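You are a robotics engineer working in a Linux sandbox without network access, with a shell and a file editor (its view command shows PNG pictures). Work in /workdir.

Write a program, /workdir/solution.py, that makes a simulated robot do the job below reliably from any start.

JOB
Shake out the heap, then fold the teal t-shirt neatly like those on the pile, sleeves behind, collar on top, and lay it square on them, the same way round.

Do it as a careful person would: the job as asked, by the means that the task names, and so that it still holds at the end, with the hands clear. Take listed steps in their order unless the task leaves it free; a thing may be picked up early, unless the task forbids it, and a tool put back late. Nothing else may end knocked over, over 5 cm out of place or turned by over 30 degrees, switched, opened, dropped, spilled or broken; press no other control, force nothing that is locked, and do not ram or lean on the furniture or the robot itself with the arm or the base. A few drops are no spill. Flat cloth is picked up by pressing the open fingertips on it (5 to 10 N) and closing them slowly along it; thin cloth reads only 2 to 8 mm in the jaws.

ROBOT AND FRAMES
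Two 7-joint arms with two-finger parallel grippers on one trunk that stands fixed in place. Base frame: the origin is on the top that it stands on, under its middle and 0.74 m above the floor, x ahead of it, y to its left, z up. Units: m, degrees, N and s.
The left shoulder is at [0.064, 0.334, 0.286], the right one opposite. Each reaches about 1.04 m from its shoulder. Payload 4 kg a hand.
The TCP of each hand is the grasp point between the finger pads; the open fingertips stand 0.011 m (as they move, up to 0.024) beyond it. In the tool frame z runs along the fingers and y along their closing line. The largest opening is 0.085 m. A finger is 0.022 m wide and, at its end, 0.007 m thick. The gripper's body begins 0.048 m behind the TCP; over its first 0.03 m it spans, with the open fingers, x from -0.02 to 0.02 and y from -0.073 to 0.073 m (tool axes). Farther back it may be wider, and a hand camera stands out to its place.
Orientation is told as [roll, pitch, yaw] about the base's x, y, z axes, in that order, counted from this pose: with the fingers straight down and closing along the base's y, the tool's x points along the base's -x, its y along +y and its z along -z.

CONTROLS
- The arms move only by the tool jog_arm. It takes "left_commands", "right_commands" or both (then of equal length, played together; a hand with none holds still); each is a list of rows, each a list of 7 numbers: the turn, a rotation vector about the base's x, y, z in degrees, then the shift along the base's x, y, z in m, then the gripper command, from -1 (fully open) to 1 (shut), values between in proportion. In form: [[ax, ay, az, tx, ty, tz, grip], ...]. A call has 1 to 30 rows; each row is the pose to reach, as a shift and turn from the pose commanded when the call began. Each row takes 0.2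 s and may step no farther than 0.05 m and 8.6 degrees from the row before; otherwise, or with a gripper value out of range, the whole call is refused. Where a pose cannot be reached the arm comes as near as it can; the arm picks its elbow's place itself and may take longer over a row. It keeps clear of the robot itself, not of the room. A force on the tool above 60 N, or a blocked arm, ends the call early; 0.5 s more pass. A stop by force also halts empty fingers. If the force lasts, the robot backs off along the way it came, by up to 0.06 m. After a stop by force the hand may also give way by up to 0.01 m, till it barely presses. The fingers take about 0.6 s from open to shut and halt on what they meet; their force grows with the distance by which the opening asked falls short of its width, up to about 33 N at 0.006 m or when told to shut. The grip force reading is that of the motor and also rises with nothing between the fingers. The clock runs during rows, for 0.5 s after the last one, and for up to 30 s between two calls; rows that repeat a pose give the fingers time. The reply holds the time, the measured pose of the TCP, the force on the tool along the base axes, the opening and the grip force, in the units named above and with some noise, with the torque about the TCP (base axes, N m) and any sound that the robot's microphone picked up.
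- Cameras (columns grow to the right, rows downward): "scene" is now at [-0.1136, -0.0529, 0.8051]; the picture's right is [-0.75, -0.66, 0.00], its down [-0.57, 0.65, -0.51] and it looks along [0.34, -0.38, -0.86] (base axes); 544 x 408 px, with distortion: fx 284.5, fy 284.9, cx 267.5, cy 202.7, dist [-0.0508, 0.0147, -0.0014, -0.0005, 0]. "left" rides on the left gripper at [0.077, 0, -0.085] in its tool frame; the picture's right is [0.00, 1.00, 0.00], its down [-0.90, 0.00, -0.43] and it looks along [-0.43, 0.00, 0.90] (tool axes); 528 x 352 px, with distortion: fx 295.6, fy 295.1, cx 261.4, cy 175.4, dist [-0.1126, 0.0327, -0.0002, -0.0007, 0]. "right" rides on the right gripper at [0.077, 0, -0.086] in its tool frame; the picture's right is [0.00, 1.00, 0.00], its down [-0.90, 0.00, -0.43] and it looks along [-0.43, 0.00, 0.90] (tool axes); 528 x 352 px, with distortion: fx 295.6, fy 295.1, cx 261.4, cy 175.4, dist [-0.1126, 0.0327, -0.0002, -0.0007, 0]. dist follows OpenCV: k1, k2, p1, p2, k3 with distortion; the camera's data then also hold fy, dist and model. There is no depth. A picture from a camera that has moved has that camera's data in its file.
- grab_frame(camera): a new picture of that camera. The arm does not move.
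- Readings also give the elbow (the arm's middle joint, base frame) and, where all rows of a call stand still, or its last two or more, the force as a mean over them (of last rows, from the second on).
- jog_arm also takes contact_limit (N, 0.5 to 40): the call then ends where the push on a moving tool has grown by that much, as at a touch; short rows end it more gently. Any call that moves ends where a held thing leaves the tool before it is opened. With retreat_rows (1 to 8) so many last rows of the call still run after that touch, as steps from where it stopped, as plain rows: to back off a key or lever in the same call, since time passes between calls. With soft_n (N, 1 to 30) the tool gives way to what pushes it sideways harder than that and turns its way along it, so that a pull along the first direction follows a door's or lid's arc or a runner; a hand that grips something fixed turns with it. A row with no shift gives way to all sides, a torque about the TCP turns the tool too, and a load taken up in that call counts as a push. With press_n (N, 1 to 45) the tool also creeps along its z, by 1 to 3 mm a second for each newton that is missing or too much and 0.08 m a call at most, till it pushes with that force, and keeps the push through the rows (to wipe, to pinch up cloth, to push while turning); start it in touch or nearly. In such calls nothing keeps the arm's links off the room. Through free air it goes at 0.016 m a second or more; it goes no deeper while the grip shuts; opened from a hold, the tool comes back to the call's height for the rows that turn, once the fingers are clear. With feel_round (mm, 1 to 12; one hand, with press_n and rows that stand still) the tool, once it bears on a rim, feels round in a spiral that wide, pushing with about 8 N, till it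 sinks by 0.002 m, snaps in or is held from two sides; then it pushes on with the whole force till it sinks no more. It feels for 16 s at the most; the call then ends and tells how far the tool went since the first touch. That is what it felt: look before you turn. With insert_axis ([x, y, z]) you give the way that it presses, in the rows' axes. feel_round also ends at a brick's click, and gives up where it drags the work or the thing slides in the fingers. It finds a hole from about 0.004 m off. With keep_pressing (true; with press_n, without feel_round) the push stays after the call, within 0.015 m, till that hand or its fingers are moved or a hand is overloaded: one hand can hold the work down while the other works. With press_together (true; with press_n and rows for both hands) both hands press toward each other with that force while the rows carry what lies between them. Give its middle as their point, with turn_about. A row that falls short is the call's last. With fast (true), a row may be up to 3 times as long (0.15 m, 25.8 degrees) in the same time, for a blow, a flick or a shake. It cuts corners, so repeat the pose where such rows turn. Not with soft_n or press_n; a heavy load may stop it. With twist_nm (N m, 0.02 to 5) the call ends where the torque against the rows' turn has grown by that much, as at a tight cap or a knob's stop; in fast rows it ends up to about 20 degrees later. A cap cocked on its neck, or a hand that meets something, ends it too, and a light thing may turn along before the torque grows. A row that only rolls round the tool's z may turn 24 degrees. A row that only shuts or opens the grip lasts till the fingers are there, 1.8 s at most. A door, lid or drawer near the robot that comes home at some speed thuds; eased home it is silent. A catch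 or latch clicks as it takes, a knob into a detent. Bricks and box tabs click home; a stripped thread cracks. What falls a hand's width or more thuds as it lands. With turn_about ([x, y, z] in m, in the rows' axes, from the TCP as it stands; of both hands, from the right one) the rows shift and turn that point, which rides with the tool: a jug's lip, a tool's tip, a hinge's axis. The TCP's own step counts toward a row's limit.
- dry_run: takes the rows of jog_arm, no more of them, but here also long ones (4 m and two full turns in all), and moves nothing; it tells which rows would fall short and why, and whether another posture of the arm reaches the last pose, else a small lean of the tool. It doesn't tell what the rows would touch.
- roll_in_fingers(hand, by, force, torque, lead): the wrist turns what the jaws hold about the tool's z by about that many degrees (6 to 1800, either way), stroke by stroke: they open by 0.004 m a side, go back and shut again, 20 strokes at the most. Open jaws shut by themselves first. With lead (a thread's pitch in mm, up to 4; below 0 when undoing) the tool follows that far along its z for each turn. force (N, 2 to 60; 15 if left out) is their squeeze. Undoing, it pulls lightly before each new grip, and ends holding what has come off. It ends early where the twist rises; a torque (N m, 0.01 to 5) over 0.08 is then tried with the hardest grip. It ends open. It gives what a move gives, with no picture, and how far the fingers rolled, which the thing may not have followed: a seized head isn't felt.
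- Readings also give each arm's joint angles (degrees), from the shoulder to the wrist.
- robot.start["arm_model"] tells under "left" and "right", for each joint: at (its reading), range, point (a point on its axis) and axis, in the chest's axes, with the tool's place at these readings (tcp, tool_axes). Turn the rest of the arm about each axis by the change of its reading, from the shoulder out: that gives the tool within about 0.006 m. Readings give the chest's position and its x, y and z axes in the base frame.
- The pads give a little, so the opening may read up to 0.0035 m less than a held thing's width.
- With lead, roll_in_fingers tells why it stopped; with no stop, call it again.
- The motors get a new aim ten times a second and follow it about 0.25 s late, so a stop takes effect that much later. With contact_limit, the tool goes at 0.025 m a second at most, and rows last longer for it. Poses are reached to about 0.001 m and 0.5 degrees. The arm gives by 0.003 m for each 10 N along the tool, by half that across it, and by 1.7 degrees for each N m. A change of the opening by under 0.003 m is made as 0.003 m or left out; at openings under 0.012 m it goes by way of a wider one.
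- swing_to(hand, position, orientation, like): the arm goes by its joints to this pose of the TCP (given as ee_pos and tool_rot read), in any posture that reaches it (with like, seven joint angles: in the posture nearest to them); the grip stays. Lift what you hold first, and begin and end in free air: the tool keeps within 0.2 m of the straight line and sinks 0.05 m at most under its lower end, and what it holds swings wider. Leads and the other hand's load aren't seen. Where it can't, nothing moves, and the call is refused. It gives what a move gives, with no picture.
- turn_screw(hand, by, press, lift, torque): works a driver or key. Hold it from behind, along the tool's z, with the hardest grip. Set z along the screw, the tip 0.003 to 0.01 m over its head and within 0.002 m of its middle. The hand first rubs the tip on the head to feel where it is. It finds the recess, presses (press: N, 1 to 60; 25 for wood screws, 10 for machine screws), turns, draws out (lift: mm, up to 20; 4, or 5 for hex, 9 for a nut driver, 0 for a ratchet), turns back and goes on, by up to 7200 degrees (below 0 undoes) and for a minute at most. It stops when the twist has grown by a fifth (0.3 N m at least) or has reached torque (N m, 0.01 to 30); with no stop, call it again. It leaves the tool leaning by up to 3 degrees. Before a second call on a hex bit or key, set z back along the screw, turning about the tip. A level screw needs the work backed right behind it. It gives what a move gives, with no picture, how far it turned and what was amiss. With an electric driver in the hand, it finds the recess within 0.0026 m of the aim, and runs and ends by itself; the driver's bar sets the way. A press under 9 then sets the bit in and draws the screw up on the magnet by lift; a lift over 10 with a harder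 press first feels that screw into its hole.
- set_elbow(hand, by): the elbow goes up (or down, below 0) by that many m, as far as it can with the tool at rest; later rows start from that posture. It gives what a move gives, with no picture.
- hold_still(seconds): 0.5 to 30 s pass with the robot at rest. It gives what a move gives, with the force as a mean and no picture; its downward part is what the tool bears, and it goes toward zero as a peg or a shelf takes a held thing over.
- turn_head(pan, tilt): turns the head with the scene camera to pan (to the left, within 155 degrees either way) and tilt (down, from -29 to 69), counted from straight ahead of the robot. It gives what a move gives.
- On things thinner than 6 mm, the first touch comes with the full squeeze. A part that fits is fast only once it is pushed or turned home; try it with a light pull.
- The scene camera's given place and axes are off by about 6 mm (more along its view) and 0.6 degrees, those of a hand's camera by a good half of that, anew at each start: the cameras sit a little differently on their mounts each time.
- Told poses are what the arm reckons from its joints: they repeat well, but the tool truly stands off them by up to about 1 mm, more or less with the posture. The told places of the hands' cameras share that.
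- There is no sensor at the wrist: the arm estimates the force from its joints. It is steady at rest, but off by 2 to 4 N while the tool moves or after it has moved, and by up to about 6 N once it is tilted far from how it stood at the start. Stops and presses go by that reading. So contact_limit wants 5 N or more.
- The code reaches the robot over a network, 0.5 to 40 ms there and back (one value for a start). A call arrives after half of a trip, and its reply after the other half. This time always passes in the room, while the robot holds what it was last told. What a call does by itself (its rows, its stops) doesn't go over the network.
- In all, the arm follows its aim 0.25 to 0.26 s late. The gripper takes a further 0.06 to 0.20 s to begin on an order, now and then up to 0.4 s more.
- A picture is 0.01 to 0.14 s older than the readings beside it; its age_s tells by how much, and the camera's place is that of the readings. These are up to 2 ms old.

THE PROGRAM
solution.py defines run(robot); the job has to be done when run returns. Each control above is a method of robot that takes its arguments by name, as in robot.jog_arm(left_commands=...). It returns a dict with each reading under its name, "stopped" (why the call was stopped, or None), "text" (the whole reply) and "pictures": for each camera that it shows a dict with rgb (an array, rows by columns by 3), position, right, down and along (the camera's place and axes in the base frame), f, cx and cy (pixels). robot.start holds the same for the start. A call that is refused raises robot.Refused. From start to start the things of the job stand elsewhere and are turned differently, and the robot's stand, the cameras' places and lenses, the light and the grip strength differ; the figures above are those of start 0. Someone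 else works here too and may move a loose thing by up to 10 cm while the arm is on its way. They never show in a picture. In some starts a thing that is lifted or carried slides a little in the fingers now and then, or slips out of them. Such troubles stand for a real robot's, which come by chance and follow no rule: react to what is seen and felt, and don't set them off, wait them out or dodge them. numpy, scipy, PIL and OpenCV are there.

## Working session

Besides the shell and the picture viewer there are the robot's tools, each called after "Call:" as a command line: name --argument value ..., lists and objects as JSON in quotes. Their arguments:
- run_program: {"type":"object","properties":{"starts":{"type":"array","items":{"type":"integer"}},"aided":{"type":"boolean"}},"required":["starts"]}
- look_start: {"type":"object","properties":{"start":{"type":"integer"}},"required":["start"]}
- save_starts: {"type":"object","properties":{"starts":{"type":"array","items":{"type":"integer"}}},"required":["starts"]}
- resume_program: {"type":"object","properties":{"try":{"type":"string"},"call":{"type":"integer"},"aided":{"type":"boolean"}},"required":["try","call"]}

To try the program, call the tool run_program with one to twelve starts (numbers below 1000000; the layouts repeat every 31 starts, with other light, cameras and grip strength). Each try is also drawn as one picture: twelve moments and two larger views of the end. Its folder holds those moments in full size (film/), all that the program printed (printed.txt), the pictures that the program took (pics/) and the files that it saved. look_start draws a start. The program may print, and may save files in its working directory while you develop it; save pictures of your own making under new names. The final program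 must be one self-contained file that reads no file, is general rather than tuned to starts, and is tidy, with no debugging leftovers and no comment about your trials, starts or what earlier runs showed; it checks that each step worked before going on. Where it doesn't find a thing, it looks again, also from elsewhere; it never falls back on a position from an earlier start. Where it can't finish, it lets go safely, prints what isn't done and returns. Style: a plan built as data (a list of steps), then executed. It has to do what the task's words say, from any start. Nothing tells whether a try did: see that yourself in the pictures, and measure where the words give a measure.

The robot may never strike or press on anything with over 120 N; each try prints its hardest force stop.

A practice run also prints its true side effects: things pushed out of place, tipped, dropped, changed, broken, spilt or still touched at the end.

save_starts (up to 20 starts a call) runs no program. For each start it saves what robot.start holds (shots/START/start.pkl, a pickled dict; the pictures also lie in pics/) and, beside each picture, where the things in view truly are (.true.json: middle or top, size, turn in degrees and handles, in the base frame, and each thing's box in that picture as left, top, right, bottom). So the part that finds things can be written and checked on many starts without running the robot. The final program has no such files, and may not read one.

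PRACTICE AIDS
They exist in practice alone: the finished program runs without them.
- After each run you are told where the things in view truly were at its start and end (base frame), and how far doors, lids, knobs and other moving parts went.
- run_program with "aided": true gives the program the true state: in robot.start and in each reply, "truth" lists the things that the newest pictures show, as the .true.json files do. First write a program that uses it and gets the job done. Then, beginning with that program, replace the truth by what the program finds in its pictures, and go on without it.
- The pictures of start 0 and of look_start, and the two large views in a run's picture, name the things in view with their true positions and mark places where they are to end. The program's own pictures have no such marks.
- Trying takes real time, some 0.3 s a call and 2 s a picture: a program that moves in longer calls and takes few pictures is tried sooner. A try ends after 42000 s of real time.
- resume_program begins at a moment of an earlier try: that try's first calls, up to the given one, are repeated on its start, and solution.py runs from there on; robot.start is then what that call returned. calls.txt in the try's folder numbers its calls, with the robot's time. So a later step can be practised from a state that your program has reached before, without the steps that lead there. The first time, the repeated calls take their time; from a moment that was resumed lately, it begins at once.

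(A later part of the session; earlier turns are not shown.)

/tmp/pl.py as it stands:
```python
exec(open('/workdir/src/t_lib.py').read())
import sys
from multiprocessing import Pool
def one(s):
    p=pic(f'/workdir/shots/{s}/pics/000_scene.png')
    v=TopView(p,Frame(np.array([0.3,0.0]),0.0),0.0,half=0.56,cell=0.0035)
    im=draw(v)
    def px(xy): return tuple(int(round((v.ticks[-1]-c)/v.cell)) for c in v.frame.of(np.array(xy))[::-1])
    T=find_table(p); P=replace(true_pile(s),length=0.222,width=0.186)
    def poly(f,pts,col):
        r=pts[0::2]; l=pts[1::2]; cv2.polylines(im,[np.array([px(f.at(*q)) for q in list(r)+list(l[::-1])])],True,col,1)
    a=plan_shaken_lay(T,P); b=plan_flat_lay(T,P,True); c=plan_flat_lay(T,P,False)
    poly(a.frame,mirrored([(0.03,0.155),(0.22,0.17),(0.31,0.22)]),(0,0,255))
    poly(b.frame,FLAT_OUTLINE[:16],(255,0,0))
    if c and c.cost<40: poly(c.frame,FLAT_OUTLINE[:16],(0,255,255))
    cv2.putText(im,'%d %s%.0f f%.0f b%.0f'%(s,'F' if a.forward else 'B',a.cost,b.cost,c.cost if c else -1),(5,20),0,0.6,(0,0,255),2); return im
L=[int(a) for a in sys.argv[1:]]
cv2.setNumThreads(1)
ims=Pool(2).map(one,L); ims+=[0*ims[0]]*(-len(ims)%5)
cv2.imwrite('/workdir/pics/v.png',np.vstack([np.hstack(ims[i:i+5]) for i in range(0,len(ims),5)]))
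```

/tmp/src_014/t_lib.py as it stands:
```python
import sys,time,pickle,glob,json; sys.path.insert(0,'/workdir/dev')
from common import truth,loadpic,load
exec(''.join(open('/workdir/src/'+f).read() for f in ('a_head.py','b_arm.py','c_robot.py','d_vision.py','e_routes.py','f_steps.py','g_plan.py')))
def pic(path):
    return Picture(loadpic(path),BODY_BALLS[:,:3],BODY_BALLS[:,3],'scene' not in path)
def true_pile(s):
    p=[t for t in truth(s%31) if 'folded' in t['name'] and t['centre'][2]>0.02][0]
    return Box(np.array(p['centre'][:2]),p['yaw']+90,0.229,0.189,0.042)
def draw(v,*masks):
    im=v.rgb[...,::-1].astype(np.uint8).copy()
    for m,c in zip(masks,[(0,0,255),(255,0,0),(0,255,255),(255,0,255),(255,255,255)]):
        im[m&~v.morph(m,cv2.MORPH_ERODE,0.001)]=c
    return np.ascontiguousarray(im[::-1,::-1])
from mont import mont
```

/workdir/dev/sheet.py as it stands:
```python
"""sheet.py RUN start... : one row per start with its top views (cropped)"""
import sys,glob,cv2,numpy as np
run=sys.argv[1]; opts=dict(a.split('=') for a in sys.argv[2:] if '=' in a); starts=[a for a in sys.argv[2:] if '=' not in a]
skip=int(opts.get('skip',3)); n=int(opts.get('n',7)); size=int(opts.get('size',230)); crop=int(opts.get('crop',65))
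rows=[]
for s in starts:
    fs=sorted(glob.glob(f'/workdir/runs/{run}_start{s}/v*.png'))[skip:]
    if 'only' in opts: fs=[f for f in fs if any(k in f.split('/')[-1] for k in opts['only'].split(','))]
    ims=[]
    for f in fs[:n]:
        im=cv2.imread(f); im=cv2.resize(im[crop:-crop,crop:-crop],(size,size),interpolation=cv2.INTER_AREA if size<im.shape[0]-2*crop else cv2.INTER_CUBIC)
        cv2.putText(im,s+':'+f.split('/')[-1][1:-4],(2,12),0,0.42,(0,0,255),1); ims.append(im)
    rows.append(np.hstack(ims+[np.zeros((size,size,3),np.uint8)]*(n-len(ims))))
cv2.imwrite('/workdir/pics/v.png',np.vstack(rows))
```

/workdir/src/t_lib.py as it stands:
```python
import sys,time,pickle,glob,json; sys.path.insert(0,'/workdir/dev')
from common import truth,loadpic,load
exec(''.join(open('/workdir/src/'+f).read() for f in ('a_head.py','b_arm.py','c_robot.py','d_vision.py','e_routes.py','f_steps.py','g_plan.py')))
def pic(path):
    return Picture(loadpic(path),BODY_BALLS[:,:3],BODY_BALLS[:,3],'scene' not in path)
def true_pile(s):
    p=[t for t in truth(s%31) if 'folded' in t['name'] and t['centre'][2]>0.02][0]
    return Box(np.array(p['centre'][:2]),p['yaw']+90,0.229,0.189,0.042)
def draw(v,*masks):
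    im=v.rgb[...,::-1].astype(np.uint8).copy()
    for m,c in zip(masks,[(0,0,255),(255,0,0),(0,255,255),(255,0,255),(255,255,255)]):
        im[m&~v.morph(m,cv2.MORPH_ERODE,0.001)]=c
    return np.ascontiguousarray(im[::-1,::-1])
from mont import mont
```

```bash
cd /workdir; diff /tmp/src_014/e_routes.py src/e_routes.py | head -220; diff /tmp/src_014/f_steps.py src/f_steps.py | grep '^<' | head -150
```

```text
7c7,8
< HEM_HOLD, SLEEVE_HOLD = 0.305, 0.40         # between the hands, with the cloth taut
---
> HEM_HOLD, SLEEVE_HOLD = 0.305, 0.43         # between the hands, with the cloth taut
> EASIEST = np.array([0.42, 0.0])             # the middle of what both hands reach
13,16c14,18
<     side_lean, side_rise, side_bias, side_gap, side_z, side_sweep = 30, 0.05, 0.0, 0.022, 0.012, 0.03
<     hem_turn, sleeve_turn, side_pull, tip_inset = 90, 0, 0.005, 0.022
<     half_lean, half_rise, half_gap, half_pinch, half_bias = 40, 0.09, 0.022, 0.045, 0.0
<     carry_inset, carry_gap, carry_lean, carry_two = 0.015, 0.045, 0, False
---
>     side_lean, side_rise, side_open, side_z, side_sweep = 30, 0.05, 0.022, 0.012, 0.03
>     side_gap, side_inset, side_pull, tip_inset = 0.045, 0.017, 0.005, 0.022
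>     hem_gap, hem_inset, lay_lean = 0.045, 0.018, 0
>     half_lean, half_rise, half_gap, half_inset, half_at = 20, 0.10, 0.045, 0.008, 0.205
>     carry_inset, carry_gap, carry_lean, carry_two, carry_tilt = 0.005, 0.06, 40, False, 0
20c22
<     return pile.top if pile.outside(xy) < margin else 0.0
---
>     return pile.top if np.min(pile.outside(xy)) < margin else 0.0
23,25c25,41
< def pinch_keys(xy, yaw, height=0.0, hover=0.10, slack=0.0, gap=PINCH_GAP):
<     return [Key(lifted(xy, height + z), yaw, gap, freedom='pinch', slack=slack)
<             for z in (hover, TIP_HEIGHT)]
---
> def fingertips(xy, yaw, gap):
>     return Frame(xy, yaw).at(0.0, np.array([-1, 1]) * (gap / 2 + 0.004))
> 
> 
> def on_one_level(pile, xy, inward, gap):
>     """A pinch, moved along its closing line till it doesn't straddle the pile's edge."""
>     for shift in sorted(np.arange(-0.01, 0.045, 0.005), key=abs):
>         beside = pile.outside(fingertips(xy + shift * inward, bearing(inward) + 90, gap))
>         if (beside > 0.016).all() or (beside < 0).all():
>             return xy + shift * inward
>     return xy
> 
> 
> def pinch_keys(pile, xy, yaw, gap=PINCH_GAP, slack=0.0, thickness=0.0):
>     low = ground(pile, fingertips(xy, yaw, gap), 0.012) + thickness + TIP_HEIGHT
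>     return [Key(lifted(xy, z), yaw, gap, freedom='pinch', slack=slack)
>             for z in (max(HOVER, low + 0.12), low)]
30c46,47
<     return [opened] + [replace(opened, point=last.point + lifted(away, z)) for z in (0.0, 0.085)]
---
>     return [opened] + [replace(opened, point=last.point + lifted(away, z))
>                        for z in (0.0, HOVER - TIP_HEIGHT)]
62c79,81
<     width: float
---
>     width: float        # between the hands
>     narrowed: float     # the most of that at the end
>     height: float       # at which they let go
68c87
<     def lift_keys(self, grips, hover, slack):
---
>     def lift_keys(self, grips, pile, gap, slack):
73c92
<         pinches = {hand: pinch_keys(xy, bearing(line), 0.0, hover, slack)
---
>         pinches = {hand: pinch_keys(pile, xy, bearing(line), gap, slack)
83,84c102,104
<             height = (self.drop + 0.01) * (1 - share) + 0.035 * share ** 3
<             holds.append([*self.frame.at(share * self.run), height, facing, self.width])
---
>             height = (self.drop + 0.01) * (1 - share) + self.height * share ** 3
>             width = self.width - max(self.width - self.narrowed, 0) * share ** 3
>             holds.append([*self.frame.at(share * self.run), height, facing, width])
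89c109,111
<             track += release_keys(track[-1], 0.035)
---
>             ahead = heading(self.frame.angle) * (Tune.lay_lean > 0)
>             track[-2].lean, track[-1].lean = 0.5 * Tune.lay_lean * ahead, Tune.lay_lean * ahead
>             track += release_keys(track[-1], 0.03, 0.025 * ahead)
92c114
<     def route(self, grips, pile, hover, slack):
---
>     def route(self, grips, pile, gap, slack):
94c116
<         lift = self.lift_keys(grips, hover, slack)
---
>         lift = self.lift_keys(grips, pile, gap, slack)
99c121
< def fold_keys(start, goal, yaw, heights, rise, lean, gap, sweep, pinch_gap=PINCH_GAP):
---
> def fold_keys(pile, start, goal, gap, thickness, rise, lean, sweep):
101d122
<     keys = pinch_keys(start, yaw, heights[0], gap=pinch_gap)
102a124,125
>     keys = pinch_keys(pile, start, bearing(ahead) + 90, gap)
>     first, last = keys[-1].point[2], ground(pile, goal, 0.025) + thickness + TIP_HEIGHT
104,105c127,128
<         z = TIP_HEIGHT + heights[0] + share * (heights[1] - heights[0]) + up * rise
<         keys.append(Key(lifted(start + share * (goal - start), z), yaw,
---
>         z = first + np.sqrt(share) * (last - first) + up * rise
>         keys.append(Key(lifted(start + share * (goal - start), z), keys[0].yaw,
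107c130
<     return keys + release_keys(keys[-1], gap, sweep * ahead)
---
>     return keys + release_keys(keys[-1], Tune.side_open, sweep * ahead)
110,119c133,142
< def side_tracks(flat, side, sleeve, hem, pile):
<     """Fold a side onto the back by its sleeve and its hem corner, both given as (s, t)."""
<     tracks = []
<     for (s, t), reach, turn, pull in ((sleeve, abs(sleeve[1]), Tune.sleeve_turn, -Tune.side_pull),
<                                       (hem, max(abs(hem[1]), BODY_HALF - 0.018), Tune.hem_turn, Tune.side_pull)):
<         start = flat.at(s, t)
<         goal = flat.at(s + pull, side * (pile.width - reach + Tune.side_bias))
<         heights = ground(pile, start, 0.012), ground(pile, goal, 0.02) + Tune.side_z
<         tracks.append(fold_keys(start, goal, flat.angle + turn, heights, Tune.side_rise,
<                                 Tune.side_lean, Tune.side_gap, Tune.side_sweep))
---
> def side_tracks(flat, side, edges, creases, pile):
>     """Fold a side onto the back by its sleeve and its hem corner, given as (s, distance out)."""
>     tracks, gap = [], Tune.side_gap
>     for (s, out), crease, slack, pull in zip(edges, creases, (0.016, -0.004), (-1, 1)):
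>         start = on_one_level(pile, flat.at(s, side * (out - Tune.side_inset)),
>                              heading(flat.angle - 90 * side), gap)
>         grip = side * flat.of(start)[1]
>         goal = flat.at(s + pull * Tune.side_pull, side * (grip - 2 * (grip - gap / 2 - crease + slack)))
>         tracks.append(fold_keys(pile, start, goal, gap, Tune.side_z, Tune.side_rise,
>                                 Tune.side_lean, Tune.side_sweep))
123,130c146,153
< def half_tracks(flat, length, pile):
<     """Fold the collar half onto the hem half by the shoulders."""
<     tracks, inset = [], Tune.half_pinch / 2 + 0.008
<     for t in np.array([1, -1]) * (pile.width / 2 - 0.02):
<         start, goal = flat.at(inset, t), flat.at(length + 0.025 - inset + Tune.half_bias, t)
<         heights = ground(pile, start), ground(pile, goal, 0.05) + 0.022
<         tracks.append(fold_keys(start, goal, flat.angle + 90, heights, Tune.half_rise,
<                                 Tune.half_lean, Tune.half_gap, 0.035, Tune.half_pinch))
---
> def half_tracks(flat, hems, width, pile, drape=0.0):
>     """Fold the hem half onto the collar half; `hems` tells s at its two corners."""
>     tracks, gap = [], Tune.half_gap
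>     for hem, t in zip(hems, np.array([1, -1]) * (width / 2 - 0.022)):
>         start = on_one_level(pile, flat.at(hem - Tune.half_inset, t), -heading(flat.angle), gap)
>         grip = flat.of(start)[0]
>         goal = flat.at(grip - 2 * (grip - gap / 2 - Tune.half_at - 0.008) - drape, t)
>         tracks.append(fold_keys(pile, start, goal, gap, 0.022, Tune.half_rise, Tune.half_lean, 0.02))
134c157
< def carry_tracks(folded, pile):
---
> def carry_tracks(folded, face_up, pile):
136a160
>     facing = folded.angle + (0 if face_up else 180)
138,141c162,165
<     base, top = ground(pile, grip, 0.01), length + pile.top + 0.05
<     apart = 0.15 if Tune.carry_two else 0.0
<     raised = np.array([*(grip + 0.7 * length * along), top, folded.angle, apart])
<     holds = [np.array([*(grip + 0.15 * length * along), base + 0.45 * length, folded.angle, apart]), raised]
---
>     base, top = ground(pile, grip, 0.01), length + pile.top + 0.07
>     apart = 0.135 if Tune.carry_two else 0.0
>     raised = np.array([*(grip + 0.7 * length * along), top, facing, apart])
>     holds = [np.array([*(grip + 0.15 * length * along), base + 0.45 * length, facing, apart]), raised]
144c168
<     for s, z in ((pile.length / 2, length - 0.01), (0.0, 0.62 * length), (end + 0.03, 0.075), (end, 0.042)):
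---
>     for s, z in ((pile.length / 2, length + 0.005), (0.0, 0.66 * length), (end + 0.03, 0.075), (end, 0.042)):
148,149c172,175
<         keys = pinch_keys(grip + side * apart * heading(folded.angle + 90), folded.angle + 90,
<                           base + 0.008, gap=Tune.carry_gap)
---
>         keys = pinch_keys(pile, grip + side * apart * heading(facing + 90), facing + 90,
>                           Tune.carry_gap, thickness=0.012)
>         for key in keys:
>             key.lean = -Tune.carry_tilt * along
153c179
<         tracks.append(keys + release_keys(keys[-1], 0.025, -0.03 * heading(pile.angle) * (Tune.carry_lean > 0)))
---
>         tracks.append(keys + release_keys(keys[-1], 0.025, -0.03 * heading(pile.angle)))
163,170c189,195
< FLAT_OUTLINE = mirrored([(0, 0.055), (0.04, 0.13), (0.09, 0.18), (0.15, 0.19), (0.22, 0.16),
<                          (0.29, 0.16), (0.36, 0.16), (0.43, 0.16), (0.43, 0.06), (0.3, 0.05),
<                          (0.15, 0.05)])
< FLAT_GRIPS = mirrored([(0.03, 0.075), (0.11, 0.175), (0.41, 0.14), (0.41, 0.04)])
< SHAKEN_RUN = 0.31
< SHAKEN_OUTLINE = mirrored([(0.03, 0.15), (0.03, 0.05), (0.12, 0.16), (0.15, 0.05), (0.22, 0.17),
<                            (0.31, 0.2), (0.31, 0.07)])
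< SHAKEN_GRIPS = mirrored([(0.05, 0.13), (0.31, 0.2)])
---
> NECK_AT = 0.035                             # from where the hands start to lay it
> FLAT_EDGE = np.array([(0, 0.055), (0.04, 0.13), (0.11, 0.215), (0.17, 0.2), (0.22, 0.16),
>                       (0.29, 0.16), (0.36, 0.16), (0.42, 0.16)]) + [NECK_AT, 0]
> FLAT_GRIPS = mirrored([(0.06, 0.07), (0.11, 0.2), (0.4, 0.15), (0.4, 0.07)]) + [NECK_AT, 0]
> SHAKEN_RUN, SHAKEN_END = 0.29, 0.34         # the hands' way, and their distance at its end
> SHAKEN_EDGE = np.array([(0.0, 0.15), (0.04, 0.16), (0.12, 0.16), (0.2, 0.16), (SHAKEN_RUN, 0.17)])
> SHAKEN_GRIPS = mirrored([(0.05, 0.13)])
176c201
<     def __init__(self, table, pile, outline, grips, forward):
---
>     def __init__(self, table, pile, edge, grips, forward, turn):
183c208
<         middle = Frame(self.origins, self.angles).at(outline[:, 0].mean())
---
>         middle = Frame(self.origins, self.angles).at(edge[:, 0].mean())
185c210
<         keep = (askew < 85) & (table.outside(middle) < -0.1) & (middle[:, 0] > 0.1)
---
>         keep = (askew < turn) & (table.outside(middle) < -0.1) & (middle[:, 0] > 0.1)
187c212
<         cloth, held = self.points(outline), self.points(grips)
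---
>         self.cloth, held = self.points(mirrored(np.vstack([edge, edge[1::2] / [1, 3]]))), self.points(grips)
189,191c214,218
<         self.cost = ((askew[keep] / 70) ** 2 + (norm(middle[keep] - [0.42, 0]) / 0.3) ** 2
<                      + ramp(table.outside(cloth), -0.04, 0.04).sum(-1)
<                      + sum(ramp(norm(cloth - post[:2]) - post[2], 0.05, 0).sum(-1) for post in POSTS)
---
>         s, t = Frame(self.origins[:, None], self.angles[:, None]).of(POSTS[:, :2])
>         beside = np.max([np.abs(t) - np.interp(s, *edge.T), edge[0, 0] - s, s - edge[-1, 0]], 0)
>         self.cost = ((askew[keep] / 70) ** 2 + (norm(middle[keep] - EASIEST) / 0.3) ** 2
>                      + ramp(table.outside(self.cloth), -0.04, 0.04).sum(-1)
>                      + 2 * ramp(beside - POSTS[:, 2], 0.05, -0.01).sum(-1)
199c226
<     def best(self, count):
---
>     def best(self, count, apart):
< SHAKE = [(0.05, 0.015), (-0.06, -0.03)] * 2 + [(0.0, 0.0)] * 3      # ahead and up, row by row
<         self.table = self.pile = None
<         self.lays = {}              # where to lay it, by purpose
<         self.flat, self.length = None, SHIRT_LENGTH
<         self.hem_end = self.outline = None
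<         return TopView(self.rig.picture(hand), Frame(middle, angle), height), hand
<                 rig.travel({hand: rig.rests(hand)[-1] for hand in HANDS}, {})
<             rig.travel(goals, {}, SETTLE)
<         self.lays.clear()
<         return parts[0], parts[0] & view.printed
<     def look_at_shirt(self, angle=0.0):
<             view, hand = self.look(self.around, angle, shun=shun)
<     def lay_for(self, purpose):
<         if purpose not in self.lays:
<             self.lays[purpose] = (plan_shaken_lay(self.table, self.pile) if purpose == 'shaken' else
<                                   plan_flat_lay(self.table, self.pile, purpose == 'forward'))
<         return self.lays[purpose]
< 
<         rows = {}
<             moves = [lifted(Frame(np.zeros(2), hold[3]).at(ahead, inward), up) for ahead, up in SHAKE]
<         rig.approach(route)
<         rig.pinch(route)
<         self.around = bounds(lay.frame.at(*FLAT_OUTLINE.T * [[lay.run / SHIRT_LENGTH], [1]]), 0.04)
<     def run_tracks(self, tracks):
<         """Pinch and move along tracks: together if both hands can, else one after the other."""
<         together = solve_either(tracks, self.pile)
<         routes = [together]
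<         if together.cost > 3 * TOO_HARD and len(tracks) > 1:
<             routes = [solve_either([track], self.pile) for track in tracks]
<         for route in routes:
<             self.rig.approach(route)
<             self.rig.pinch(route)
<             self.rig.follow(route, 2)
<             keys[hand] = [replace(here, point=lifted(pose[:2], max(pose[2], 0.14)))] * 4
<         self.rig.stand_ready()
<         for purpose in ('shaken', 'forward'):
<             self.lay_for(purpose)
<         lay = self.lay_for('shaken')
<         route, count = min((lay.route(order, self.pile, 0.15, 60) for order in (grips, grips[::-1])),
<         self.hem_end = lay.frame
<         laid = self.hem_end
<         view, shirt, printed = self.look_at_shirt(laid.angle)
<         outline = view.outline(shirt)
<         s, t = laid.of(outline)
<         hem = np.array([outline[low][np.argmax(side * t[low] - 1.3 * s[low])] for side in (1, -1)])
<         grips = hem + 0.018 * inward + np.outer([-0.022, 0.022], across)
<         options, homes = [], np.array([SHOULDER[hand][:2] for hand in HANDS])
<         for order in sorted((grips, grips[::-1]), key=lambda order: (norm(order - homes) ** 2).sum()):
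<             forward = heading(bearing(order[0] - order[1]) - 90) @ front > 0
<             if options and options[0][0] < 2 * TOO_HARD:
<                 break
<             lay = self.lay_for('forward' if forward else 'backward')
<             if lay:
<                 route, count = lay.route(order, self.pile, 0.10, 20)
<                 options.append((route.cost + lay.cost, lay, route, count))
<         _, lay, route, count = min(options, key=lambda option: option[0])
<         self.flat, self.hem_end = lay.frame, Frame(lay.frame.at(lay.run), lay.frame.angle + 180)
<         outline = view.outline(shirt)
<         for _ in range(2):
<             s, t = self.flat.of(outline)
<             s = s - s.min()
<             stations = np.r_[0.012, 0.02, np.arange(0.23, 0.39, 0.02)]
<             middles = [np.mean(span(t, s, station)) for station in stations]
<             slope, offset = np.polyfit(stations, middles, 1)
<             self.flat = Frame(self.flat.at(self.flat.of(outline)[0].min(), offset),
<                               self.flat.angle + np.degrees(np.arctan(slope)))
<         s, t = self.flat.of(outline)
<         self.length = np.mean([span(s, t, side)[1] for side in (0.11, -0.11)])
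<         self.outline = outline
<         widths = np.array([np.ptp(span(t, s, station)) for station in (0.06, 0.12, 0.25, 0.3, 0.37)])
<         if self.length < 0.38 or (widths < [0.22, 0.31, 0.27, 0.26, 0.25]).any():
<         if view.area(printed & ~view.covered_by(self.pile, 0.0)) > PRINT_AREA:
<         corner = np.argmax(np.where(side * t > 0.1, s + side * t, -1))
<         hem = s[corner] - 0.02, t[corner] - side * 0.017
<         sleeve = SLEEVE_AT, side * (np.max(side * np.array(span(t, s, SLEEVE_AT))) - 0.018)
<         self.run_tracks(side_tracks(self.flat, side, sleeve, hem, self.pile))
<         view, shirt, _ = self.look_at_shirt(self.flat.angle)
<         self.outline = view.outline(shirt)
<         s, t = self.flat.of(self.outline)
<         self.flat = Frame(self.flat.at(s.min()), self.flat.angle)
<         self.run_tracks(half_tracks(self.flat, self.length, self.pile))
<         self.around = ring(self.flat.at(0.77 * self.length), 0.17)
<         view, shirt, printed = self.look_at_shirt(self.flat.angle)
<         folded = fit_box(view.outline(view.morph(shirt, cv2.MORPH_CLOSE, 0.024)), self.flat.angle)
<         self.run_tracks(carry_tracks(folded, self.pile))
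< 
```

```bash
cd /workdir; cat runs/016_start44/log.txt | cut -c1-330; python3 dev/sheet.py 014 17 24 25 27 5 only=measure,side,half,stack,check n=6 size=260
```

```text
   0.0     0 variant 24 {'side_gap': 0.045, 'side_inset': 0.005, 'hem_gap': 0.045, 'hem_inset': 0.005, 'lay_lean': 30, 'half_rise': 0.1, 'half_lean': 20, 'carry_two': False, 'carry_tilt': 0}
   0.0     0 STEP ready
  15.7    12 STEP find
  15.7    14    truth own [[0.5, 0.151, 0.001], [0.511, 0.079, 0.002], [0.409, 0.02, 0.001], [0.583, 0.13, 0.001]] neck [0.488, -0.012, 0.005] top 0.109 open 0.2
  21.5    22    fingers l w0.0853 g0 z0.270 F[2.0, -1.1, 0.4] r w0.0853 g0 z0.396 F[-0.5, -1.9, -0.7]
  21.5    22    truth own [[0.5, 0.151, 0.001], [0.511, 0.079, 0.002], [0.409, 0.02, 0.001], [0.583, 0.13, 0.001]] neck [0.488, -0.012, 0.005] top 0.109 open 0.2
  21.5    22    look v01_find.png right eye [0.535, -0.1, 0.501]
  24.3    24    fingers l w0.0853 g0 z0.270 F[2.1, -1.1, 0.5] r w0.0853 g0 z0.395 F[-0.7, -1.2, -0.5]
  24.3    25    truth own [[0.5, 0.151, 0.001], [0.511, 0.079, 0.002], [0.409, 0.02, 0.001], [0.583, 0.13, 0.001]] neck [0.488, -0.012, 0.005] top 0.109 open 0.2
  24.3    25    look v02_find.png right eye [0.577, -0.239, 0.5]
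  26.8    27    fingers l w0.0853 g0 z0.270 F[2.1, -1.0, 0.5] r w0.0853 g0 z0.395 F[0.2, -1.7, 0.2]
  26.8    28    truth own [[0.5, 0.151, 0.001], [0.511, 0.079, 0.002], [0.409, 0.02, 0.001], [0.583, 0.13, 0.001]] neck [0.488, -0.012, 0.005] top 0.109 open 0.2
  26.8    28    pile [0.577, -0.243] -89.298 0.221 0.186 0.035
  26.8   100    lays {True: ([0.135, -0.049], 20.702, True, 9.439), False: ([0.571, 0.237], -149.298, False, 11.38), 'shaken': ([0.215, -0.048], 10.702, True, 6.869)}
  26.8   100 STEP shake
  50.0   116    fingers l w0.0853 g0 z0.270 F[2.1, -1.1, 0.4] r w0.0853 g0 z0.276 F[0.3, -0.5, 0.7]
  50.0   117    truth own [[0.5, 0.151, 0.001], [0.511, 0.079, 0.002], [0.409, 0.02, 0.001], [0.583, 0.13, 0.001]] neck [0.488, -0.012, 0.005] top 0.109 open 0.2
  50.0   117    look v03_shake.png right eye [0.496, 0.062, 0.381]
  50.0   118    route 2.5 l at [0.586, 0.129] yaw 35 lean 6/30 r at [0.42, 0.014] yaw 35 lean 0/19
  57.1   124    fingers l w0.0853 g0 z0.170 F[1.1, 2.2, -0.4] r w0.0853 g0 z0.170 F[-0.5, -1.8, -0.2]
  57.1   124    shift left 0.011
  57.9   125    fingers l w0.0853 g0 z0.170 F[1.1, 2.2, -0.3] r w0.0853 g0 z0.170 F[-0.5, -1.8, -0.2]
  57.9   125    shift right 0.004
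  61.9   224    fingers l w0.0047 g18 z0.027 F[-0.9, 3.6, 7.7] r w0.0047 g24 z0.026 F[0.0, -1.8, 6.6]
  70.7   516    STOP jog_arm stopped in row 3 (left hand): the force on the tool changed by as much as was asked; the commanded pose now lies on the 
  70.7   516    taut 0.43 l w0.0039 g28 z0.351 F[1.0, -2.2, -0.9] r w0.0044 g24 z0.351 F[-0.8, 1.4, 0.3]
  78.5   769 STEP spread
  82.9   773    fingers l w0.0853 g0 z0.454 F[1.7, -0.6, -3.1] r w0.0304 g0 z0.210 F[-0.3, -0.5, 0.5]
  82.9   774    truth own [[0.18, 0.123, 0.002], [0.251, -0.19, 0.008], [0.536, -0.159, 0.048], [0.47, 0.18, 0.021]] neck [0.4, -0.007, 0.002] top 0.068 open 0.64
  82.9   774    look v04_spread.png left eye [0.341, 0.021, 0.563]
  82.9   774    route 3.5 l at [0.196, 0.101] yaw 283 lean 6/30 r at [0.254, -0.16] yaw 283 lean 6/8
 100.9   789    fingers l w0.0853 g0 z0.170 F[-0.2, -0.4, -0.8] r w0.0304 g0 z0.170 F[-0.1, -0.2, 0.6]
 100.9   790    shift left 0.009
 102.3   791    fingers l w0.0853 g0 z0.170 F[-0.2, -0.4, -0.9] r w0.0853 g0 z0.170 F[0.2, 0.2, 0.3]
 102.3   792    shift right 0.012
 106.2   866    fingers l w0.0029 g27 z0.026 F[1.2, 0.1, 7.1] r w0.0029 g28 z0.027 F[1.7, -0.7, 5.1]
 110.6   988    STOP jog_arm stopped in row 1 (right hand): the force on the tool changed by as much as was asked; the commanded pose now lies on the
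 110.6   988    taut 0.297 l w0.0029 g28 z0.472 F[2.3, -1.4, -1.1] r w0.0029 g28 z0.473 F[-1.9, 1.4, -0.7]
 119.8  1192 STEP measure
 124.1  1196    fingers l w0.0296 g0 z0.174 F[-1.5, -1.1, -0.3] r w0.0853 g0 z0.276 F[-0.2, -0.2, 0.0]
 124.1  1197    truth own [[0.497, 0.24, 0.021], [0.598, -0.036, 0.019], [0.337, -0.158, 0.001], [0.202, 0.171, 0.011]] neck [0.172, -0.065, 0.002] top 0.027 open 0.94
 124.1  1197    look v05_measure.png right eye [0.382, 0.033, 0.381]
 135.5  1206    fingers l w0.0853 g0 z0.456 F[0.6, -0.1, -2.5] r w0.0853 g0 z0.270 F[0.1, 0.5, -1.4]
 135.5  1206    truth own [[0.497, 0.24, 0.021], [0.598, -0.036, 0.019], [0.337, -0.158, 0.001], [0.202, 0.171, 0.011]] neck [0.172, -0.065, 0.002] top 0.027 open 0.94
 135.5  1206    look v06_measure.png left eye [0.361, 0.011, 0.562]
 135.5  1207    outline s -0.001 0.44 len 0.43 0.03:-118/108 0.06:-176/164 0.12:-195/217 0.18:-184/202 0.24:-153/159 0.30:-156/158 0.36:-158/153 0.40:-159/156
 135.5  1207 STEP left side
 135.5  1207    route 0.2 r at [0.189, 0.163] yaw 22 lean 0/30 l at [0.489, 0.236] yaw 28 lean 0/30
 143.3  1213    fingers l w0.0853 g0 z0.170 F[1.2, 1.5, 1.2] r w0.0853 g0 z0.170 F[0.1, -0.5, -0.3]
 143.3  1214    shift right 0.008
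 144.1  1214    fingers l w0.0853 g0 z0.170 F[1.2, 1.5, 1.2] r w0.0853 g0 z0.170 F[0.1, -0.4, -0.3]
 144.1  1215    shift left 0.006
 148.1  1281    fingers l w0.0031 g28 z0.026 F[0.8, -0.6, 7.4] r w0.0036 g28 z0.026 F[-0.5, -1.6, 7.5]
 152.3  1373    elbow off right 0.137 twist -2 [-20.2, 26.4, -58.4, 124.9, -12.6, 34.8, -1.7]
 161.7  1381    fingers l w0.0221 g0 z0.270 F[1.2, -1.9, -1.5] r w0.0848 g0 z0.453 F[-0.2, -0.5, -0.5]
 161.7  1382    truth own [[0.546, 0.158, 0.014], [0.602, -0.014, 0.019], [0.343, -0.155, 0.001], [0.294, -0.019, 0.007]] neck [0.176, -0.056, 0.002] top 0.031 open 0.74
 161.7  1382    look v07_leftside.png right eye [0.338, -0.034, 0.561]
 161.7  1382    outline s 0.009 0.445 len 0.435 0.03:-88/90 0.06:-156/98 0.12:-191/97 0.18:-188/92 0.24:-146/94 0.30:-144/100 0.36:-142/108 0.40:-140/112
 161.7  1382 STEP right side
 161.7  1382    route 0.1 r at [0.346, -0.193] yaw 385 lean 0/30 l at [0.611, -0.02] yaw 379 lean 0/30
 170.7  1389    fingers l w0.0221 g0 z0.170 F[0.7, -0.4, 0.6] r w0.0848 g0 z0.170 F[0.3, 0.3, 0.6]
 170.7  1390    shift right 0.008
 172.1  1391    fingers l w0.0848 g0 z0.170 F[0.7, -0.4, 0.6] r w0.0848 g0 z0.170 F[0.3, 0.2, 0.6]
 172.1  1392    shift left 0.008
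 175.6  1444    fingers l w0.0023 g28 z0.025 F[-2.0, 2.5, 7.5] r w0.0023 g28 z0.028 F[-1.5, -0.8, 6.8]
 187.8  1545    fingers l w0.0224 g0 z0.177 F[0.1, 1.2, -0.8] r w0.0848 g0 z0.455 F[0.2, -0.1, 0.5]
 187.8  1546    truth own [[0.558, 0.142, 0.014], [0.584, 0.068, 0.014], [0.303, -0.07, 0.023], [0.295, -0.021, 0.007]] neck [0.184, -0.07, 0.002] top 0.041 open 0.54
 187.8  1546    look v08_rightside.png right eye [0.392, 0.005, 0.56]
 187.8  1546    outline s 0.013 0.45 len 0.435 0.03:-91/73 0.06:-99/83 0.12:-101/85 0.18:-101/79 0.24:-99/80 0.30:-99/85 0.36:-99/91 0.40:-99/93
 187.8  1546 STEP half
 187.8  1546    outline s -0.0 0.438 len 0.435 0.03:-86/95 0.06:-90/94 0.12:-92/92 0.18:-91/86 0.24:-91/89 0.30:-92/94 0.36:-93/97 0.40:-93/98
 187.8  1546    route 9.1 l at [0.547, 0.17] yaw -65 lean 18/30 r at [0.604, 0.037] yaw -65 lean 6/20
 203.0  1559    fingers l w0.0853 g0 z0.170 F[1.6, 0.2, -1.8] r w0.0848 g0 z0.170 F[-0.1, -0.8, 0.8]
 203.0  1559    shift left 0.008
 203.8  1560    fingers l w0.0853 g0 z0.170 F[1.6, 0.3, -1.8] r w0.0848 g0 z0.170 F[0.0, -0.9, 0.9]
 203.8  1561    shift right 0.013
 207.3  1619    fingers l w0.0023 g28 z0.028 F[-2.1, -1.9, 7.4] r w0.0031 g28 z0.028 F[-1.4, -1.7, 7.4]
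 213.9  1774 STEP stack
 226.5  1785    fingers l w0.0224 g0 z0.270 F[-0.8, -0.3, -1.0] r w0.0853 g0 z0.335 F[-0.8, -0.8, -1.5]
 226.5  1786    truth own [[0.195, -0.014, 0.03], [0.222, -0.092, 0.005], [0.309, -0.074, 0.02], [0.305, -0.023, 0.006]] neck [0.193, -0.069, 0.002] top 0.047 open 0.28 corners [[0.24, -0.145, 0.003], [0.423, -0.07, 0.014], [0.348, 0.1, 0.02], [0.176, 0.026, 0.012]]
 226.5  1786    look v09_stack.png right eye [0.277, -0.032, 0.441]
 226.5  1786    outline s 0.0 0.221 len 0.435 0.03:-93/94 0.06:-97/97 0.12:-95/95 0.18:-94/94 0.24:nan/nan 0.30:nan/nan 0.36:nan/nan 0.40:nan/nan
 226.5  1786    route 0.2 r at [0.384, 0.008] yaw 472 lean 0/41
 235.6  1794    fingers l w0.0224 g0 z0.270 F[-0.8, -0.2, -1.1] r w0.0853 g0 z0.170 F[-0.6, -0.6, 1.0]
 235.6  1794    shift right 0.011
 240.1  1884    fingers l w0.0224 g0 z0.270 F[-0.9, -0.2, -1.0] r w0.0031 g28 z0.029 F[-0.9, 0.0, 6.0]
 253.1  2132 STEP check
 258.2  2137    fingers l w0.0224 g0 z0.270 F[-0.9, -0.1, -1.0] r w0.0853 g0 z0.335 F[-1.3, -2.2, -0.4]
 258.2  2137    truth own [[0.628, -0.333, 0.058], [0.515, -0.299, 0.043], [0.47, -0.364, 0.004], [0.584, -0.285, 0.068]] neck [0.546, -0.349, 0.043] top 0.093 open 0.29 corners [[0.639, -0.38, 0.055], [0.665, -0.187, 0.058], [0.494, -0.188, 0.049], [0.46, -0.358, 0.002]]
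 258.2  2137    look v10_check.png right eye [0.578, -0.242, 0.441]
 258.2  2137 END
```

View /workdir/pics/v.png

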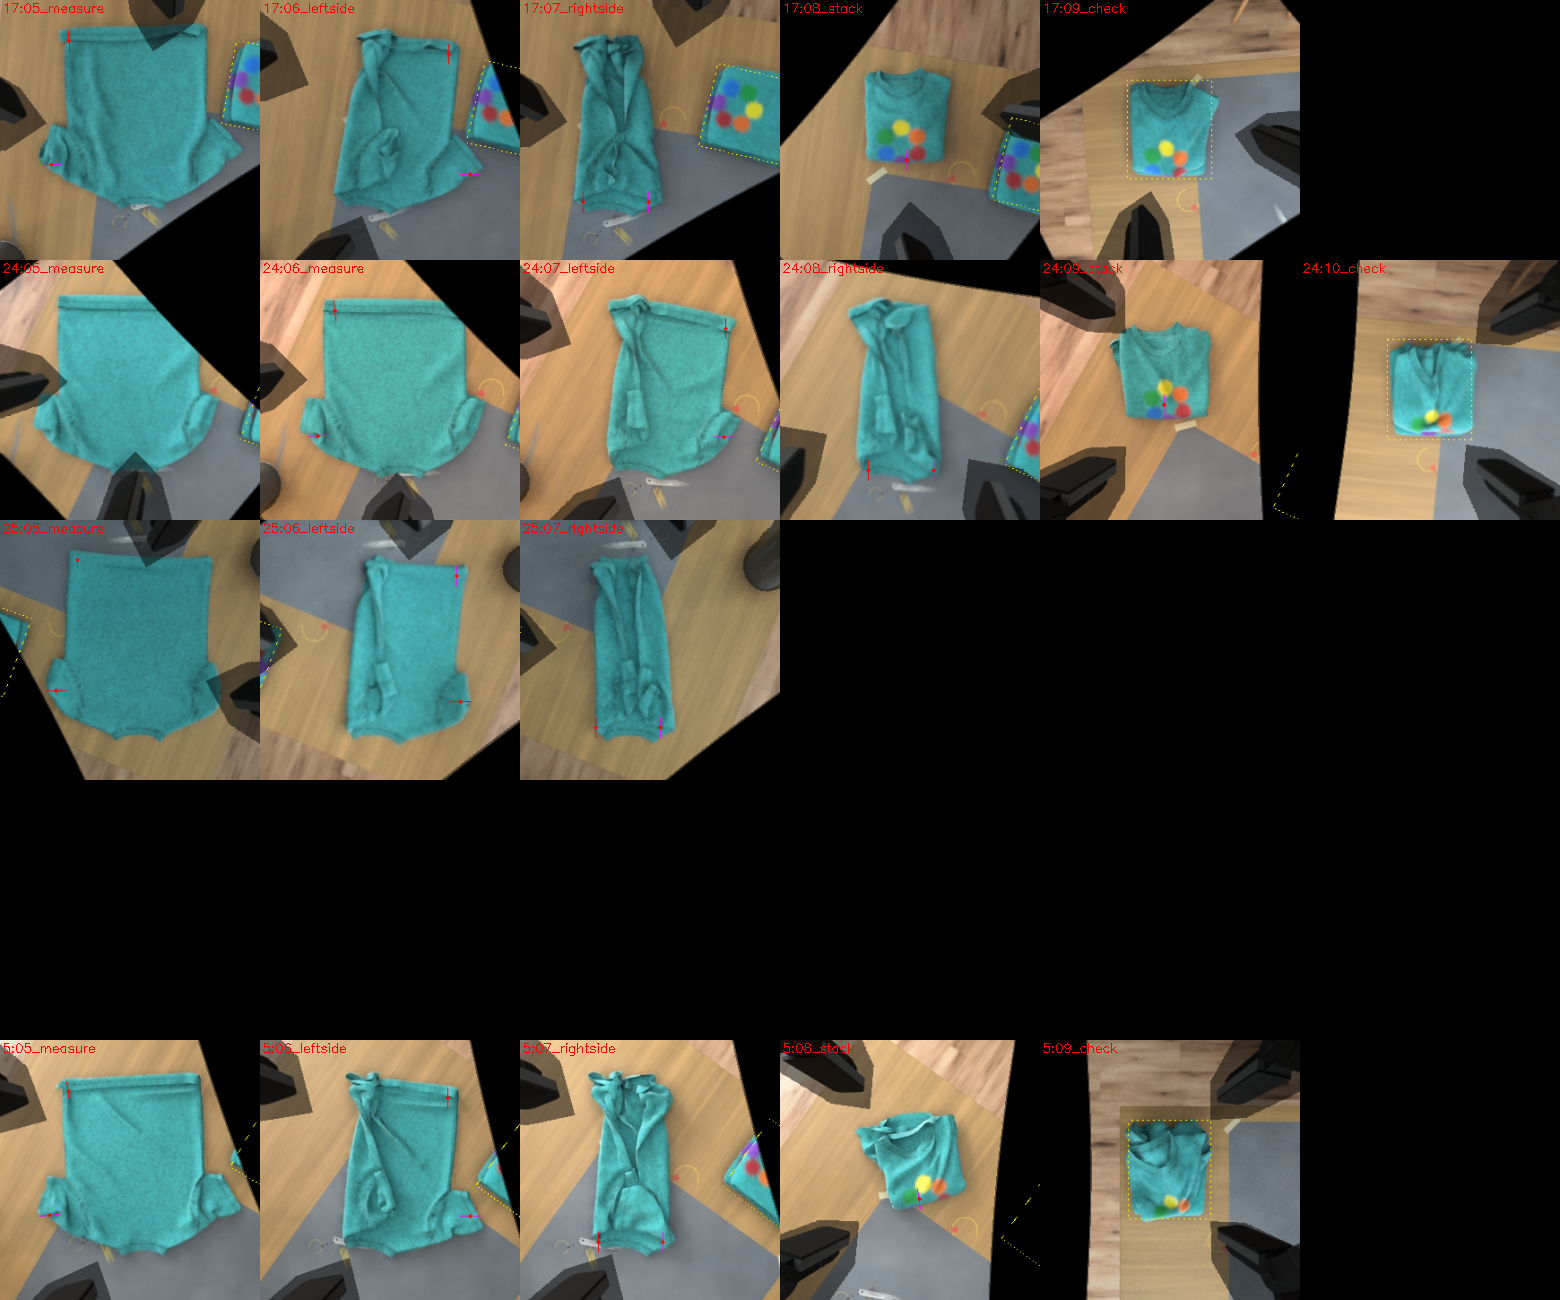

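```bash
cd /workdir; OMP_NUM_THREADS=1 OPENBLAS_NUM_THREADS=1 python3 dev/pl.py 1 2 3 4 6 11 16 18 21 26 0 14 8 17 29
```

```text
3 4.3; 1 6.3; 4 5.1; 2 6.7; 6 4.2; 16 4.7; 11 4.8; 18 6.0; 21 5.6; 26 6.0; 0 10.1; 14 10.8; 8 14.4; 29 12.8; 17 15.6; 
```

View /workdir/pics/v.png

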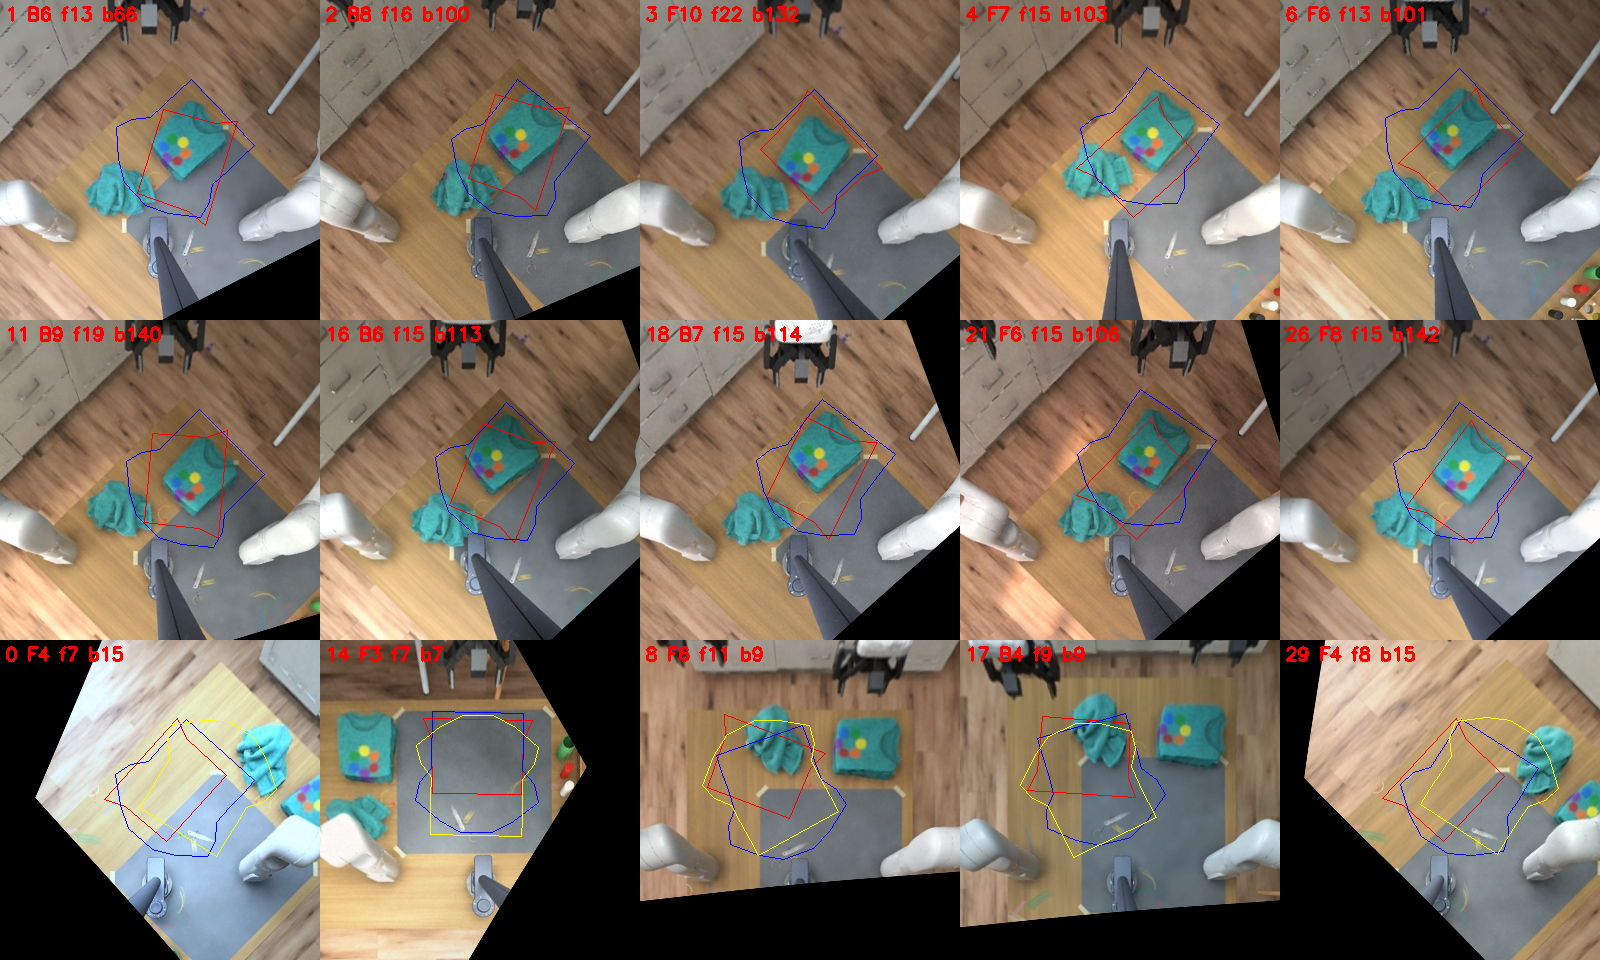

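```bash
cd /workdir; python3 dev/sheet.py 016 32 42 34 47 skip=3 n=6 size=270 crop=75; grep -v 'fingers\|shift' runs/016_start32/log.txt | cut -c1-260 | sed -n 8,60p
```

```text
  26.7    31    look v02_find.png left eye [0.35, -0.11, 0.502]
  29.2    34    truth own [[0.118, 0.176, 0.001], [0.181, 0.139, 0.002], [0.162, 0.022, 0.001], [0.188, 0.226, 0.001]] neck [0.236, 0.062, 0.005] top 0.109 open 0.2
  29.2    34    pile [0.355, -0.112] -47.666 0.224 0.189 0.038
  29.2    66    lays {True: ([0.153, 0.11], -47.666, True, 15.299), False: ([0.384, 0.212], -97.666, False, 78.251), 'shaken': ([0.436, 0.096], -117.666, False, 9.461)}
  29.2    66 STEP shake
  40.8    75    truth own [[0.118, 0.176, 0.001], [0.181, 0.139, 0.002], [0.162, 0.022, 0.001], [0.188, 0.226, 0.001]] neck [0.236, 0.062, 0.005] top 0.109 open 0.2
  40.8    76    look v03_shake.png left eye [0.18, 0.122, 0.382]
  40.8    77    route 8.3 l at [0.182, 0.226] yaw 295 lean 24/24 r at [0.162, 0.023] yaw 295 lean 12/30
  70.6   537    STOP jog_arm stopped in row 4 (left hand): the force on the tool changed by as much as was asked; the commanded pose now lies on the 
  70.6   537    taut 0.439 l w0.0057 g22 z0.352 F[4.4, -0.3, -1.2] r w0.0030 g30 z0.352 F[-4.4, 1.7, -0.3]
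  79.3   801    elbow off right 0.15 twist -17 [-61.2, 27.1, -64.7, 121.3, -4.9, 32.8, -21.5]
  79.3   801 STEP spread
  90.4   812    truth own [[0.264, 0.148, 0.002], [0.542, 0.011, 0.004], [0.474, -0.216, 0.004], [0.168, -0.077, 0.025]] neck [0.366, -0.02, 0.05] top 0.064 open 0.56
  90.4   812    look v04_spread.png right eye [0.365, -0.069, 0.501]
  90.4   812    route 4.6 l at [0.284, 0.136] yaw 323 lean 0/11 r at [0.512, 0.02] yaw 143 lean 6/30
 111.3  1080    STOP jog_arm stopped in row 1 (left hand): the force on the tool changed by as much as was asked; the commanded pose now lies on the 
 111.3  1080    taut 0.287 l w0.0030 g30 z0.473 F[-2.6, -0.5, -0.7] r w0.0030 g30 z0.472 F[2.3, 3.4, 0.4]
 120.9  1279 STEP measure
 130.3  1288    truth own [[0.56, -0.127, 0.002], [0.331, -0.323, 0.002], [0.107, -0.128, 0.012], [0.387, 0.087, 0.014]] neck [0.192, 0.075, 0.002] top 0.048 open 0.8
 130.3  1288    look v05_measure.png right eye [0.334, -0.094, 0.561]
 130.3  1288    outline s 0.0 0.417 len 0.43 0.03:-110/104 0.06:-165/162 0.12:-196/197 0.18:-135/198 0.24:-132/146 0.30:-138/138 0.36:-152/140 0.40:-152/146
 130.3  1288 STEP left side
 130.3  1288    route 0.0 l at [0.379, 0.124] yaw -49 lean 0/30 r at [0.538, -0.119] yaw -43 lean 0/30
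 157.0  1463    truth own [[0.515, -0.174, 0.03], [0.355, -0.32, 0.002], [0.116, -0.136, 0.012], [0.281, -0.005, 0.037]] neck [0.188, 0.061, 0.008] top 0.076 open 0.64
 157.0  1463    look v06_leftside.png left eye [0.318, -0.088, 0.562]
 157.0  1463    outline s 0.009 0.433 len 0.407 0.03:-93/75 0.06:-159/91 0.12:-197/93 0.18:-141/nan 0.24:-123/nan 0.30:-125/nan 0.36:-133/nan 0.40:-139/nan
 157.0  1463 STEP right side
 157.0  1463    route 0.7 l at [0.1, -0.13] yaw 314 lean 0/30 r at [0.337, -0.308] yaw 308 lean 6/30
 183.5  1661    truth own [[0.517, -0.17, 0.029], [0.394, -0.304, 0.002], [0.225, -0.035, 0.014], [0.292, 0.003, 0.035]] neck [0.188, 0.06, 0.004] top 0.074 open 0.58
 183.5  1661    look v07_rightside.png right eye [0.307, -0.106, 0.56]
 183.5  1661    outline s 0.009 0.429 len 0.407 0.03:-94/88 0.06:-118/96 0.12:-124/98 0.18:-107/nan 0.24:-108/nan 0.30:-110/nan 0.36:-107/nan 0.40:nan/nan
 183.5  1661 STEP half
 183.5  1661    outline s -0.0 0.424 len 0.407 0.03:-100/101 0.06:-107/111 0.12:-112/109 0.18:nan/nan 0.24:-113/nan 0.30:-119/nan 0.36:nan/118 0.40:-108/nan
 183.5  1661    route 6.0 l at [0.526, -0.15] yaw 408 lean 6/30 r at [0.385, -0.276] yaw 408 lean 6/16
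 199.5  1728 TROUBLE the left hand caught no cloth -> None l w0.0000 g24 z0.057 F[0.2, 0.8, 0.2] r w0.0000 g25 z0.064 F[-0.7, 0.9, 0.2]
 201.2  1750 STEP half
 201.2  1750    outline s -0.0 0.425 len 0.407 0.03:-100/99 0.06:-106/111 0.12:-112/109 0.18:nan/nan 0.24:-113/nan 0.30:-119/nan 0.36:nan/118 0.40:-108/nan
 201.2  1750    route 6.1 l at [0.527, -0.15] yaw 408 lean 6/30 r at [0.385, -0.275] yaw 408 lean 6/16
 209.2  1797 TROUBLE the left hand caught no cloth -> None l w0.0000 g24 z0.058 F[-0.4, 1.0, 0.2] r w0.0000 g24 z0.060 F[0.1, 0.7, 1.5]
 210.9  1804 STEP half
 210.9  1804    outline s -0.0 0.425 len 0.407 0.03:-100/99 0.06:-106/111 0.12:-112/109 0.18:nan/nan 0.24:-113/nan 0.30:-119/nan 0.36:nan/118 0.40:-108/nan
 210.9  1804    route 6.1 l at [0.527, -0.15] yaw 408 lean 6/30 r at [0.385, -0.275] yaw 408 lean 6/16
 219.2  1853 TROUBLE the left hand caught no cloth -> None l w0.0000 g21 z0.057 F[1.2, 0.5, -0.2] r w0.0000 g24 z0.061 F[-0.9, 1.0, 0.2]
 221.0  1862 END
```

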